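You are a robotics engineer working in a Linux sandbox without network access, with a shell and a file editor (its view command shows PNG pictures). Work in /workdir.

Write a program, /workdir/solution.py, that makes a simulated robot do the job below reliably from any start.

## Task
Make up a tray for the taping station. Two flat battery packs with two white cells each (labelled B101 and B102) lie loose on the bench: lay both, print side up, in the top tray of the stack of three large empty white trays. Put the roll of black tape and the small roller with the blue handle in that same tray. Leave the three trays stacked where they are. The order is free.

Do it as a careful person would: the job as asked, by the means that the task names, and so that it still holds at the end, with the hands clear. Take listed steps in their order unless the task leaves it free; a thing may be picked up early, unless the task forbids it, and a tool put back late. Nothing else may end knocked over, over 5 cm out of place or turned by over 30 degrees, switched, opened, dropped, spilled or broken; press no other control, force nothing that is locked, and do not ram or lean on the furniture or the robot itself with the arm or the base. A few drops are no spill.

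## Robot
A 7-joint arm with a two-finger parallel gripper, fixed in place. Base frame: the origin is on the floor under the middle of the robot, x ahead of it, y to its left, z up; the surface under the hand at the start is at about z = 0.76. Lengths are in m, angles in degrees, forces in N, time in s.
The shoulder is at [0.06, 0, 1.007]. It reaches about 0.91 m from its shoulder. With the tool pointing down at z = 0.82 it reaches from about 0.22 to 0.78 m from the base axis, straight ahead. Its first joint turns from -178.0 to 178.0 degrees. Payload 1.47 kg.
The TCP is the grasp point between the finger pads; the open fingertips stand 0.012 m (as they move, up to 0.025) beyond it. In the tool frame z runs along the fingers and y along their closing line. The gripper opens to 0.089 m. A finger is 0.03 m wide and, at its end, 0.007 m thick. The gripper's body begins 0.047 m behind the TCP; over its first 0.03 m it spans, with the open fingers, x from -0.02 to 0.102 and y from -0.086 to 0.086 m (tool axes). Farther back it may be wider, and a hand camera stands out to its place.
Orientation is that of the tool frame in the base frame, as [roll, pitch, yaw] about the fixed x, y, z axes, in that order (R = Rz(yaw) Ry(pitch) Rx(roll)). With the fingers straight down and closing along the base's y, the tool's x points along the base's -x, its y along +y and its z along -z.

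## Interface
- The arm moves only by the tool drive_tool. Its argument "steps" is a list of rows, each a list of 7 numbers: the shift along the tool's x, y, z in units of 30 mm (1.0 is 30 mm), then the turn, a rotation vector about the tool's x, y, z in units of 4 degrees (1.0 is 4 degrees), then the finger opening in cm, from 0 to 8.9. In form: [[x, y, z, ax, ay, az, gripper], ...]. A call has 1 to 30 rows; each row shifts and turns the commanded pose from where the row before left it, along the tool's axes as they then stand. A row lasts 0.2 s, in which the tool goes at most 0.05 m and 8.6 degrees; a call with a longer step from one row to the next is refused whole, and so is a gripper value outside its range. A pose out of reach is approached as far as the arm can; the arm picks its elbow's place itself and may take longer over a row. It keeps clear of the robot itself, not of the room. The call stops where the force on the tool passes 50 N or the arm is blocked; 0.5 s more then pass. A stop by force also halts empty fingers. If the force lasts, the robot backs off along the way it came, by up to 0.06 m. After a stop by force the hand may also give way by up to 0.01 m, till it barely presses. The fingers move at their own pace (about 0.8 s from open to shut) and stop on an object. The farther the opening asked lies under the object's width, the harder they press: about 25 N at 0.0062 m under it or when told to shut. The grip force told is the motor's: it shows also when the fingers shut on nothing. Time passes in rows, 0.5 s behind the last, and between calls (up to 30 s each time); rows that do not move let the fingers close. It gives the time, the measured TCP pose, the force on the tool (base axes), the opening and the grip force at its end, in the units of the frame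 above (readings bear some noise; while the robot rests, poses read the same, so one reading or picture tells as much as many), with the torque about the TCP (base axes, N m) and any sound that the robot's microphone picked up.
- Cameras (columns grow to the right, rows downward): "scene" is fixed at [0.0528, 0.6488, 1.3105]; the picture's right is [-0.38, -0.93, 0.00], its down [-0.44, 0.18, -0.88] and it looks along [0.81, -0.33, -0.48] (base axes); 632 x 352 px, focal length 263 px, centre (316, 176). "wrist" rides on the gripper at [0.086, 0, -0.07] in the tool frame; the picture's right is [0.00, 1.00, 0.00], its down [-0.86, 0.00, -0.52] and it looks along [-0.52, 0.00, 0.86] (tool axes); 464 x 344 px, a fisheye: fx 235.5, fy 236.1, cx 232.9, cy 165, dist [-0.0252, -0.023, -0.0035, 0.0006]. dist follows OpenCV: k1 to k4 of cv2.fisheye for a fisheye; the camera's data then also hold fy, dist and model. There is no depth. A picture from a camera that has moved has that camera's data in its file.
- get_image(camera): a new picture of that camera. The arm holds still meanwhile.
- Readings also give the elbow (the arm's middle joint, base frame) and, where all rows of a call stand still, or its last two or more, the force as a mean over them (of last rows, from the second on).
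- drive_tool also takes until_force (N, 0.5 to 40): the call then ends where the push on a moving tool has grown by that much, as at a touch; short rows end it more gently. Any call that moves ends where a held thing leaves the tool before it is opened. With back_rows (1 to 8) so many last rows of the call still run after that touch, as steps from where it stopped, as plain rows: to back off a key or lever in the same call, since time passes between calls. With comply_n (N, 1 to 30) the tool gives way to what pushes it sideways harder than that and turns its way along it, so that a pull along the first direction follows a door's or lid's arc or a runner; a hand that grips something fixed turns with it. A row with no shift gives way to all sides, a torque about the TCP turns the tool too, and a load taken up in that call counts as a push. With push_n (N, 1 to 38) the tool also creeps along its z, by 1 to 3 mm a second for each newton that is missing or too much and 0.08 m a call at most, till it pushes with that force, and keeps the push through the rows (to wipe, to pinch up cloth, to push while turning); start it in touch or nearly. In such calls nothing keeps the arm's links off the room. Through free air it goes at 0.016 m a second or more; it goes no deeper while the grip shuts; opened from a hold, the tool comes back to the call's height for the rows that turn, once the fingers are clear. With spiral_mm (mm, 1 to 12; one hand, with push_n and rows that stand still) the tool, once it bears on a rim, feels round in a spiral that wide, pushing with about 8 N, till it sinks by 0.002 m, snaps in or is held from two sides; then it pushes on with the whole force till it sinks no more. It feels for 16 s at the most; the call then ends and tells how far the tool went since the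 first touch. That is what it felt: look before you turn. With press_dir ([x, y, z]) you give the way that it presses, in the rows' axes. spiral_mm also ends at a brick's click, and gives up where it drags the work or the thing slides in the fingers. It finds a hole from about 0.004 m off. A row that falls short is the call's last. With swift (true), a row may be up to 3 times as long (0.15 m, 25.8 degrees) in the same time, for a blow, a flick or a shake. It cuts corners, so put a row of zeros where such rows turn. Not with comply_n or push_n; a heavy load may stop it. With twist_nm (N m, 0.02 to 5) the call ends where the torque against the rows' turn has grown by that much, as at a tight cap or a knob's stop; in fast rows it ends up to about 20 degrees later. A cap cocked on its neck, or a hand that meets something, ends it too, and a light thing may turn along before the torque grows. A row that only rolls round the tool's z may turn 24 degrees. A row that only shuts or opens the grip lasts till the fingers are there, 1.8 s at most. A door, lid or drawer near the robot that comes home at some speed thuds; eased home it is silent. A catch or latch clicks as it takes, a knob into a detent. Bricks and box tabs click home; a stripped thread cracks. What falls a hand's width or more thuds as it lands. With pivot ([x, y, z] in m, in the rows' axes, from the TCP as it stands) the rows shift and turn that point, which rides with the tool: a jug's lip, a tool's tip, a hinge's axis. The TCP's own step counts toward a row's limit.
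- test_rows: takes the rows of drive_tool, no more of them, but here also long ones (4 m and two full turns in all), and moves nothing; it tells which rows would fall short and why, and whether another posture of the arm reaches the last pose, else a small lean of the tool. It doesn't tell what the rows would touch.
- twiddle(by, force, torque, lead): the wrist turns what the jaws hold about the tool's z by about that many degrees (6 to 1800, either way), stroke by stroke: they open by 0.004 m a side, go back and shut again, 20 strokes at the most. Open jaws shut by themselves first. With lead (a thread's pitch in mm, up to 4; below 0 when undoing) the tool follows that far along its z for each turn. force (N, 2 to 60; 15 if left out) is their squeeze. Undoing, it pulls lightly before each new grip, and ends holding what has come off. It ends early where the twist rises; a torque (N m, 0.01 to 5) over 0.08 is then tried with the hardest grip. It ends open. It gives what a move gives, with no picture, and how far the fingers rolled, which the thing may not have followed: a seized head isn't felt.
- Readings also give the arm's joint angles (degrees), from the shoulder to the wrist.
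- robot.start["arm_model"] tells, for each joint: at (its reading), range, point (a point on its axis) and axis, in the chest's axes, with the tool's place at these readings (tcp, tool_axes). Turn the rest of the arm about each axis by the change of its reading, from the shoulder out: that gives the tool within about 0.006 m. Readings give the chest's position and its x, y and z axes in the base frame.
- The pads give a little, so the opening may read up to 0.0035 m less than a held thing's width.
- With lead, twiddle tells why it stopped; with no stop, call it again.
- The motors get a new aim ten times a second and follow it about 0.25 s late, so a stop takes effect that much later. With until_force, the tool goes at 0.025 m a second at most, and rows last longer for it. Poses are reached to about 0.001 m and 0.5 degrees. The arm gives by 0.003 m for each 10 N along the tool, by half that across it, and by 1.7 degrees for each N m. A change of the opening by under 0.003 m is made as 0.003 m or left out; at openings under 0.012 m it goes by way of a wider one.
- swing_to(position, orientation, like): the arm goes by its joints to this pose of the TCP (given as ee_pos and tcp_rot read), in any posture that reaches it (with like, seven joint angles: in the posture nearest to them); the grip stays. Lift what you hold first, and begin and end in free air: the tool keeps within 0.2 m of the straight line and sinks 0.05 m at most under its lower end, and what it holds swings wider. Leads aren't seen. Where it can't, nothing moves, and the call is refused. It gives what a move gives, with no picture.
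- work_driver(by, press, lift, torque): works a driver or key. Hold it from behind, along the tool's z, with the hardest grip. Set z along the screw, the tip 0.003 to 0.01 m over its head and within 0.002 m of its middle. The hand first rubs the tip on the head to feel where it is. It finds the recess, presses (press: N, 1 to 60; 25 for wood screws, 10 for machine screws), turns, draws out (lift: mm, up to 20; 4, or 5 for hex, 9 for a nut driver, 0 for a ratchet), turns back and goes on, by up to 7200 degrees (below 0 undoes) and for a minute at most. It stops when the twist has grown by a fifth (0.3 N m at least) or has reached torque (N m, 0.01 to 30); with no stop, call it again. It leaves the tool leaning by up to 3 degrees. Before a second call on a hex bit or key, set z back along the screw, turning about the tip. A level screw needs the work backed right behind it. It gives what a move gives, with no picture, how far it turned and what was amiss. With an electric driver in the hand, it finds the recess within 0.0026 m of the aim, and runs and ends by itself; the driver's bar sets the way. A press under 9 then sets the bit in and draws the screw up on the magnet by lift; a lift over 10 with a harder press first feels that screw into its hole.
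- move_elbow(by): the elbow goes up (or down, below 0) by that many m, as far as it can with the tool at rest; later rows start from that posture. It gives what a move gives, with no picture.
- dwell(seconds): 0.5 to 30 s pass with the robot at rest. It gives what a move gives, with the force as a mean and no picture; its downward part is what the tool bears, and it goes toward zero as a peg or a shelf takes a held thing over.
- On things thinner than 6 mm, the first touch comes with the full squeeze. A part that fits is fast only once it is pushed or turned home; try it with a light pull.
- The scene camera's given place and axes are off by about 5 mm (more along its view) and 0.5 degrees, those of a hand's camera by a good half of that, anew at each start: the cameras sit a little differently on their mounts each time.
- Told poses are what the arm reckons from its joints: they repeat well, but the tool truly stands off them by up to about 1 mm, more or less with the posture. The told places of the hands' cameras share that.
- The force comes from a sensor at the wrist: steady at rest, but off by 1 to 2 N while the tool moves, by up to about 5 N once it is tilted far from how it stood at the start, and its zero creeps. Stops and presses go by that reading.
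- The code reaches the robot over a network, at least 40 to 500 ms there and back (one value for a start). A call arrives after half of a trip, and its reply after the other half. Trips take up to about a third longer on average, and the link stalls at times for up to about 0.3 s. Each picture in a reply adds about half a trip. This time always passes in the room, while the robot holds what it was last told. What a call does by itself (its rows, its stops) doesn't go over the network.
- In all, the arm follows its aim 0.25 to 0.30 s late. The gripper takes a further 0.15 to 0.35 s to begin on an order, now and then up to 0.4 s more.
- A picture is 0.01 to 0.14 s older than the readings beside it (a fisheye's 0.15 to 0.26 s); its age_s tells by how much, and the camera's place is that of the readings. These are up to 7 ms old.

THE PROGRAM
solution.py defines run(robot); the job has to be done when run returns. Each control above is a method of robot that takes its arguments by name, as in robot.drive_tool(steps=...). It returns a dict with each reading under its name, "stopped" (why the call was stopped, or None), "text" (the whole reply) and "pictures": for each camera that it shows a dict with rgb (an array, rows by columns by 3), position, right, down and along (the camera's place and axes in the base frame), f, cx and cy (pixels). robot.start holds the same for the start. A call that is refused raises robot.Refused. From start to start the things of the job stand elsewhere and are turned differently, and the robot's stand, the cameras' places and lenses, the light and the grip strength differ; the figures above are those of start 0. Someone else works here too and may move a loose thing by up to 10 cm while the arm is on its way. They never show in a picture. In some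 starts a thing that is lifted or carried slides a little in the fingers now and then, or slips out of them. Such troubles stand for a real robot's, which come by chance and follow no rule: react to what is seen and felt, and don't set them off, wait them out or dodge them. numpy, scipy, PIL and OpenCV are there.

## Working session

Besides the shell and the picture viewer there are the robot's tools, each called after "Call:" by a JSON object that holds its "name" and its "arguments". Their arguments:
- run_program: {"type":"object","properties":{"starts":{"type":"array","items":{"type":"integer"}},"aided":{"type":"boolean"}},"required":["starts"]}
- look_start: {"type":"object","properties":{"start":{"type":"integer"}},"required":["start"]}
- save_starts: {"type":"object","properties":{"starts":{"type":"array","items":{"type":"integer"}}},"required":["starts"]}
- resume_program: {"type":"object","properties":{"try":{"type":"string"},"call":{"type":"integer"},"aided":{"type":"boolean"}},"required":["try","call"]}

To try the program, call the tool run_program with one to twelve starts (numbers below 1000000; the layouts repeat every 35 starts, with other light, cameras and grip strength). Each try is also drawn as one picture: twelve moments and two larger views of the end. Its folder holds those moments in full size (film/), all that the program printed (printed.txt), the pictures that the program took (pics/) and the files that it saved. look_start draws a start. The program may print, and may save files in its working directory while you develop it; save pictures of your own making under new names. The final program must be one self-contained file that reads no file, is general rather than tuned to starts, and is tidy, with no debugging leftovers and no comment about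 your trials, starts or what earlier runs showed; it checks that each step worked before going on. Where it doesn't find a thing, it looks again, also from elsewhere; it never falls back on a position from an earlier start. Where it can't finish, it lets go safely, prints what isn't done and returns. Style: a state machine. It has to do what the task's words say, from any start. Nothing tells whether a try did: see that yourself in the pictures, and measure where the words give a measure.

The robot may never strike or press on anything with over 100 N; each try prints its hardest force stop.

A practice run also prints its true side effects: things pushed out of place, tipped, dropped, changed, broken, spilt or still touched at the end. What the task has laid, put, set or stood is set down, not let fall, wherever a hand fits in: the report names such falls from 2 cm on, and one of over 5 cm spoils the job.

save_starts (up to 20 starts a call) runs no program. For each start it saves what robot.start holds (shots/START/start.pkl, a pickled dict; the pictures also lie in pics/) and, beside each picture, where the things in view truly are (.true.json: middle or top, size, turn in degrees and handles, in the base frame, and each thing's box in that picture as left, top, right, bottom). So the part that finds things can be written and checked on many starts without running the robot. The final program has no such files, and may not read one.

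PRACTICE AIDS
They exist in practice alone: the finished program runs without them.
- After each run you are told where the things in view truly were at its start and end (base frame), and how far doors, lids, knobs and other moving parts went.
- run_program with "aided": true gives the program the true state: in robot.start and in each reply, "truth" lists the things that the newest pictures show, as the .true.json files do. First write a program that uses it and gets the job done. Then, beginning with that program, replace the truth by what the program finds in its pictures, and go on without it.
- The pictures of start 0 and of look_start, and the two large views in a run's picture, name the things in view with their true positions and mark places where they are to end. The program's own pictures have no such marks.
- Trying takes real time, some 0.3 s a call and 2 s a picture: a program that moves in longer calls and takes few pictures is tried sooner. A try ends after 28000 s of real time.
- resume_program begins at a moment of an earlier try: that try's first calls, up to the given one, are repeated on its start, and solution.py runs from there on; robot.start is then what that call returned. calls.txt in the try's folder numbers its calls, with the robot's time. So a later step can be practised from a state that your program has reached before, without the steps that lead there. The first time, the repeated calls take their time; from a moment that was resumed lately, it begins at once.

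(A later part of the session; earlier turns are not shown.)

View /workdir/v/fin.png

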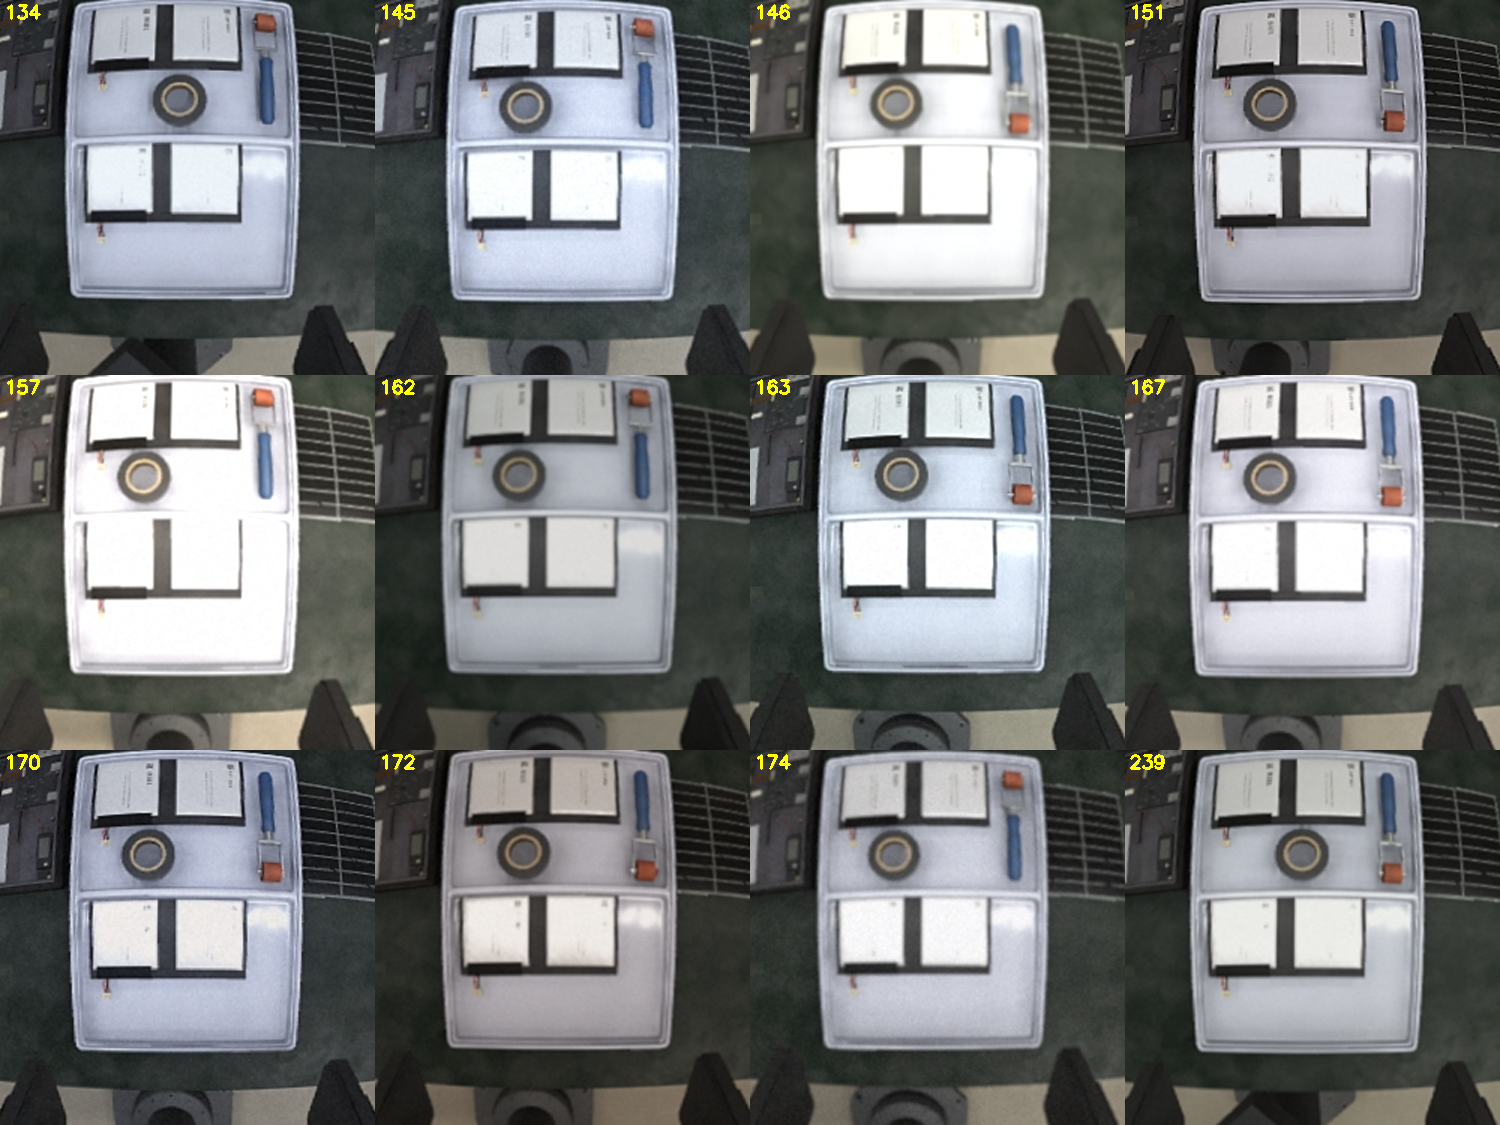

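View /workdir/runs/047_start134/film.png

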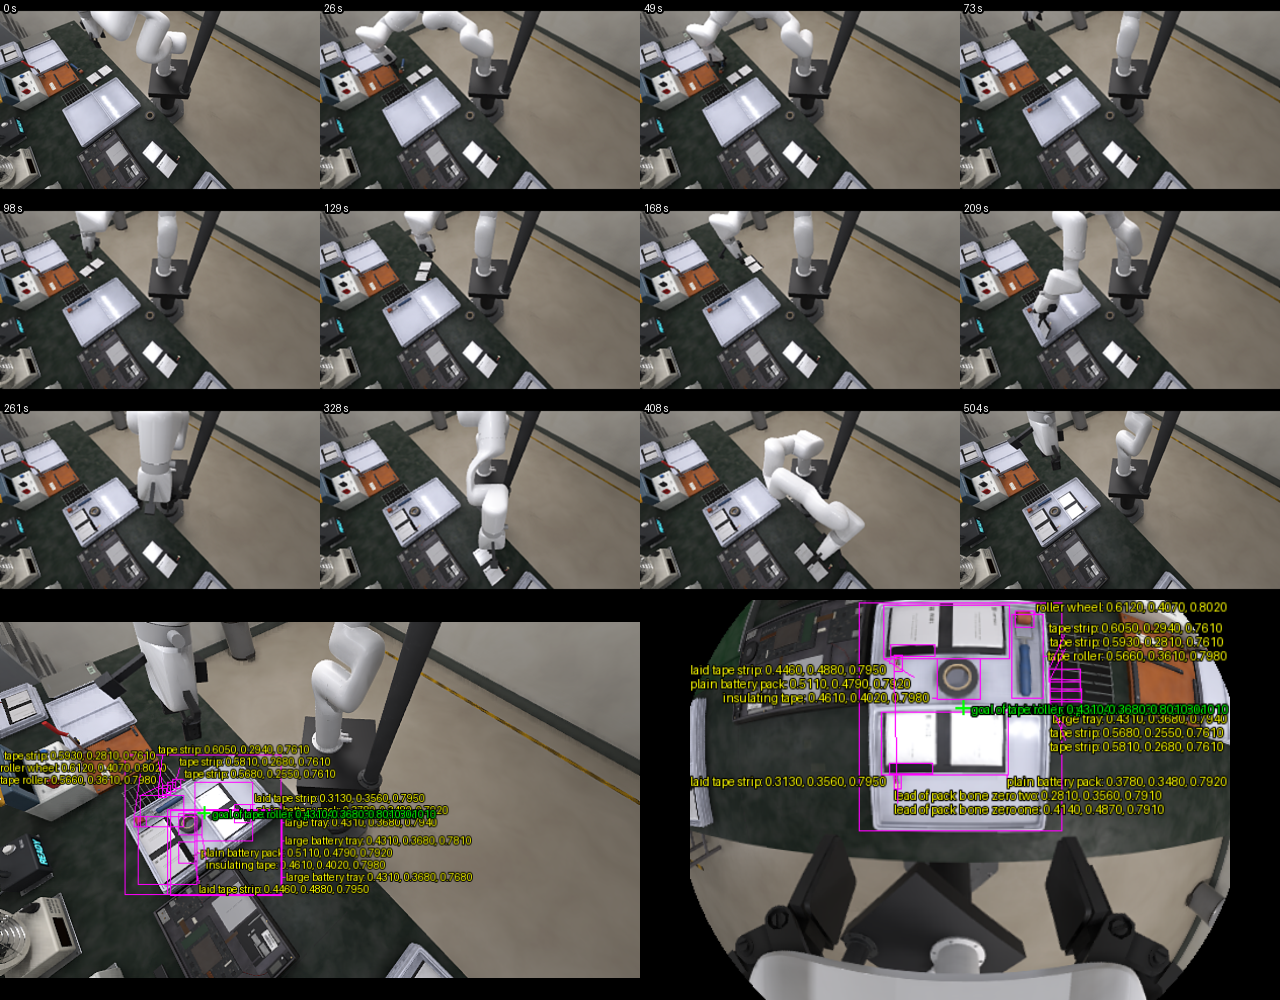

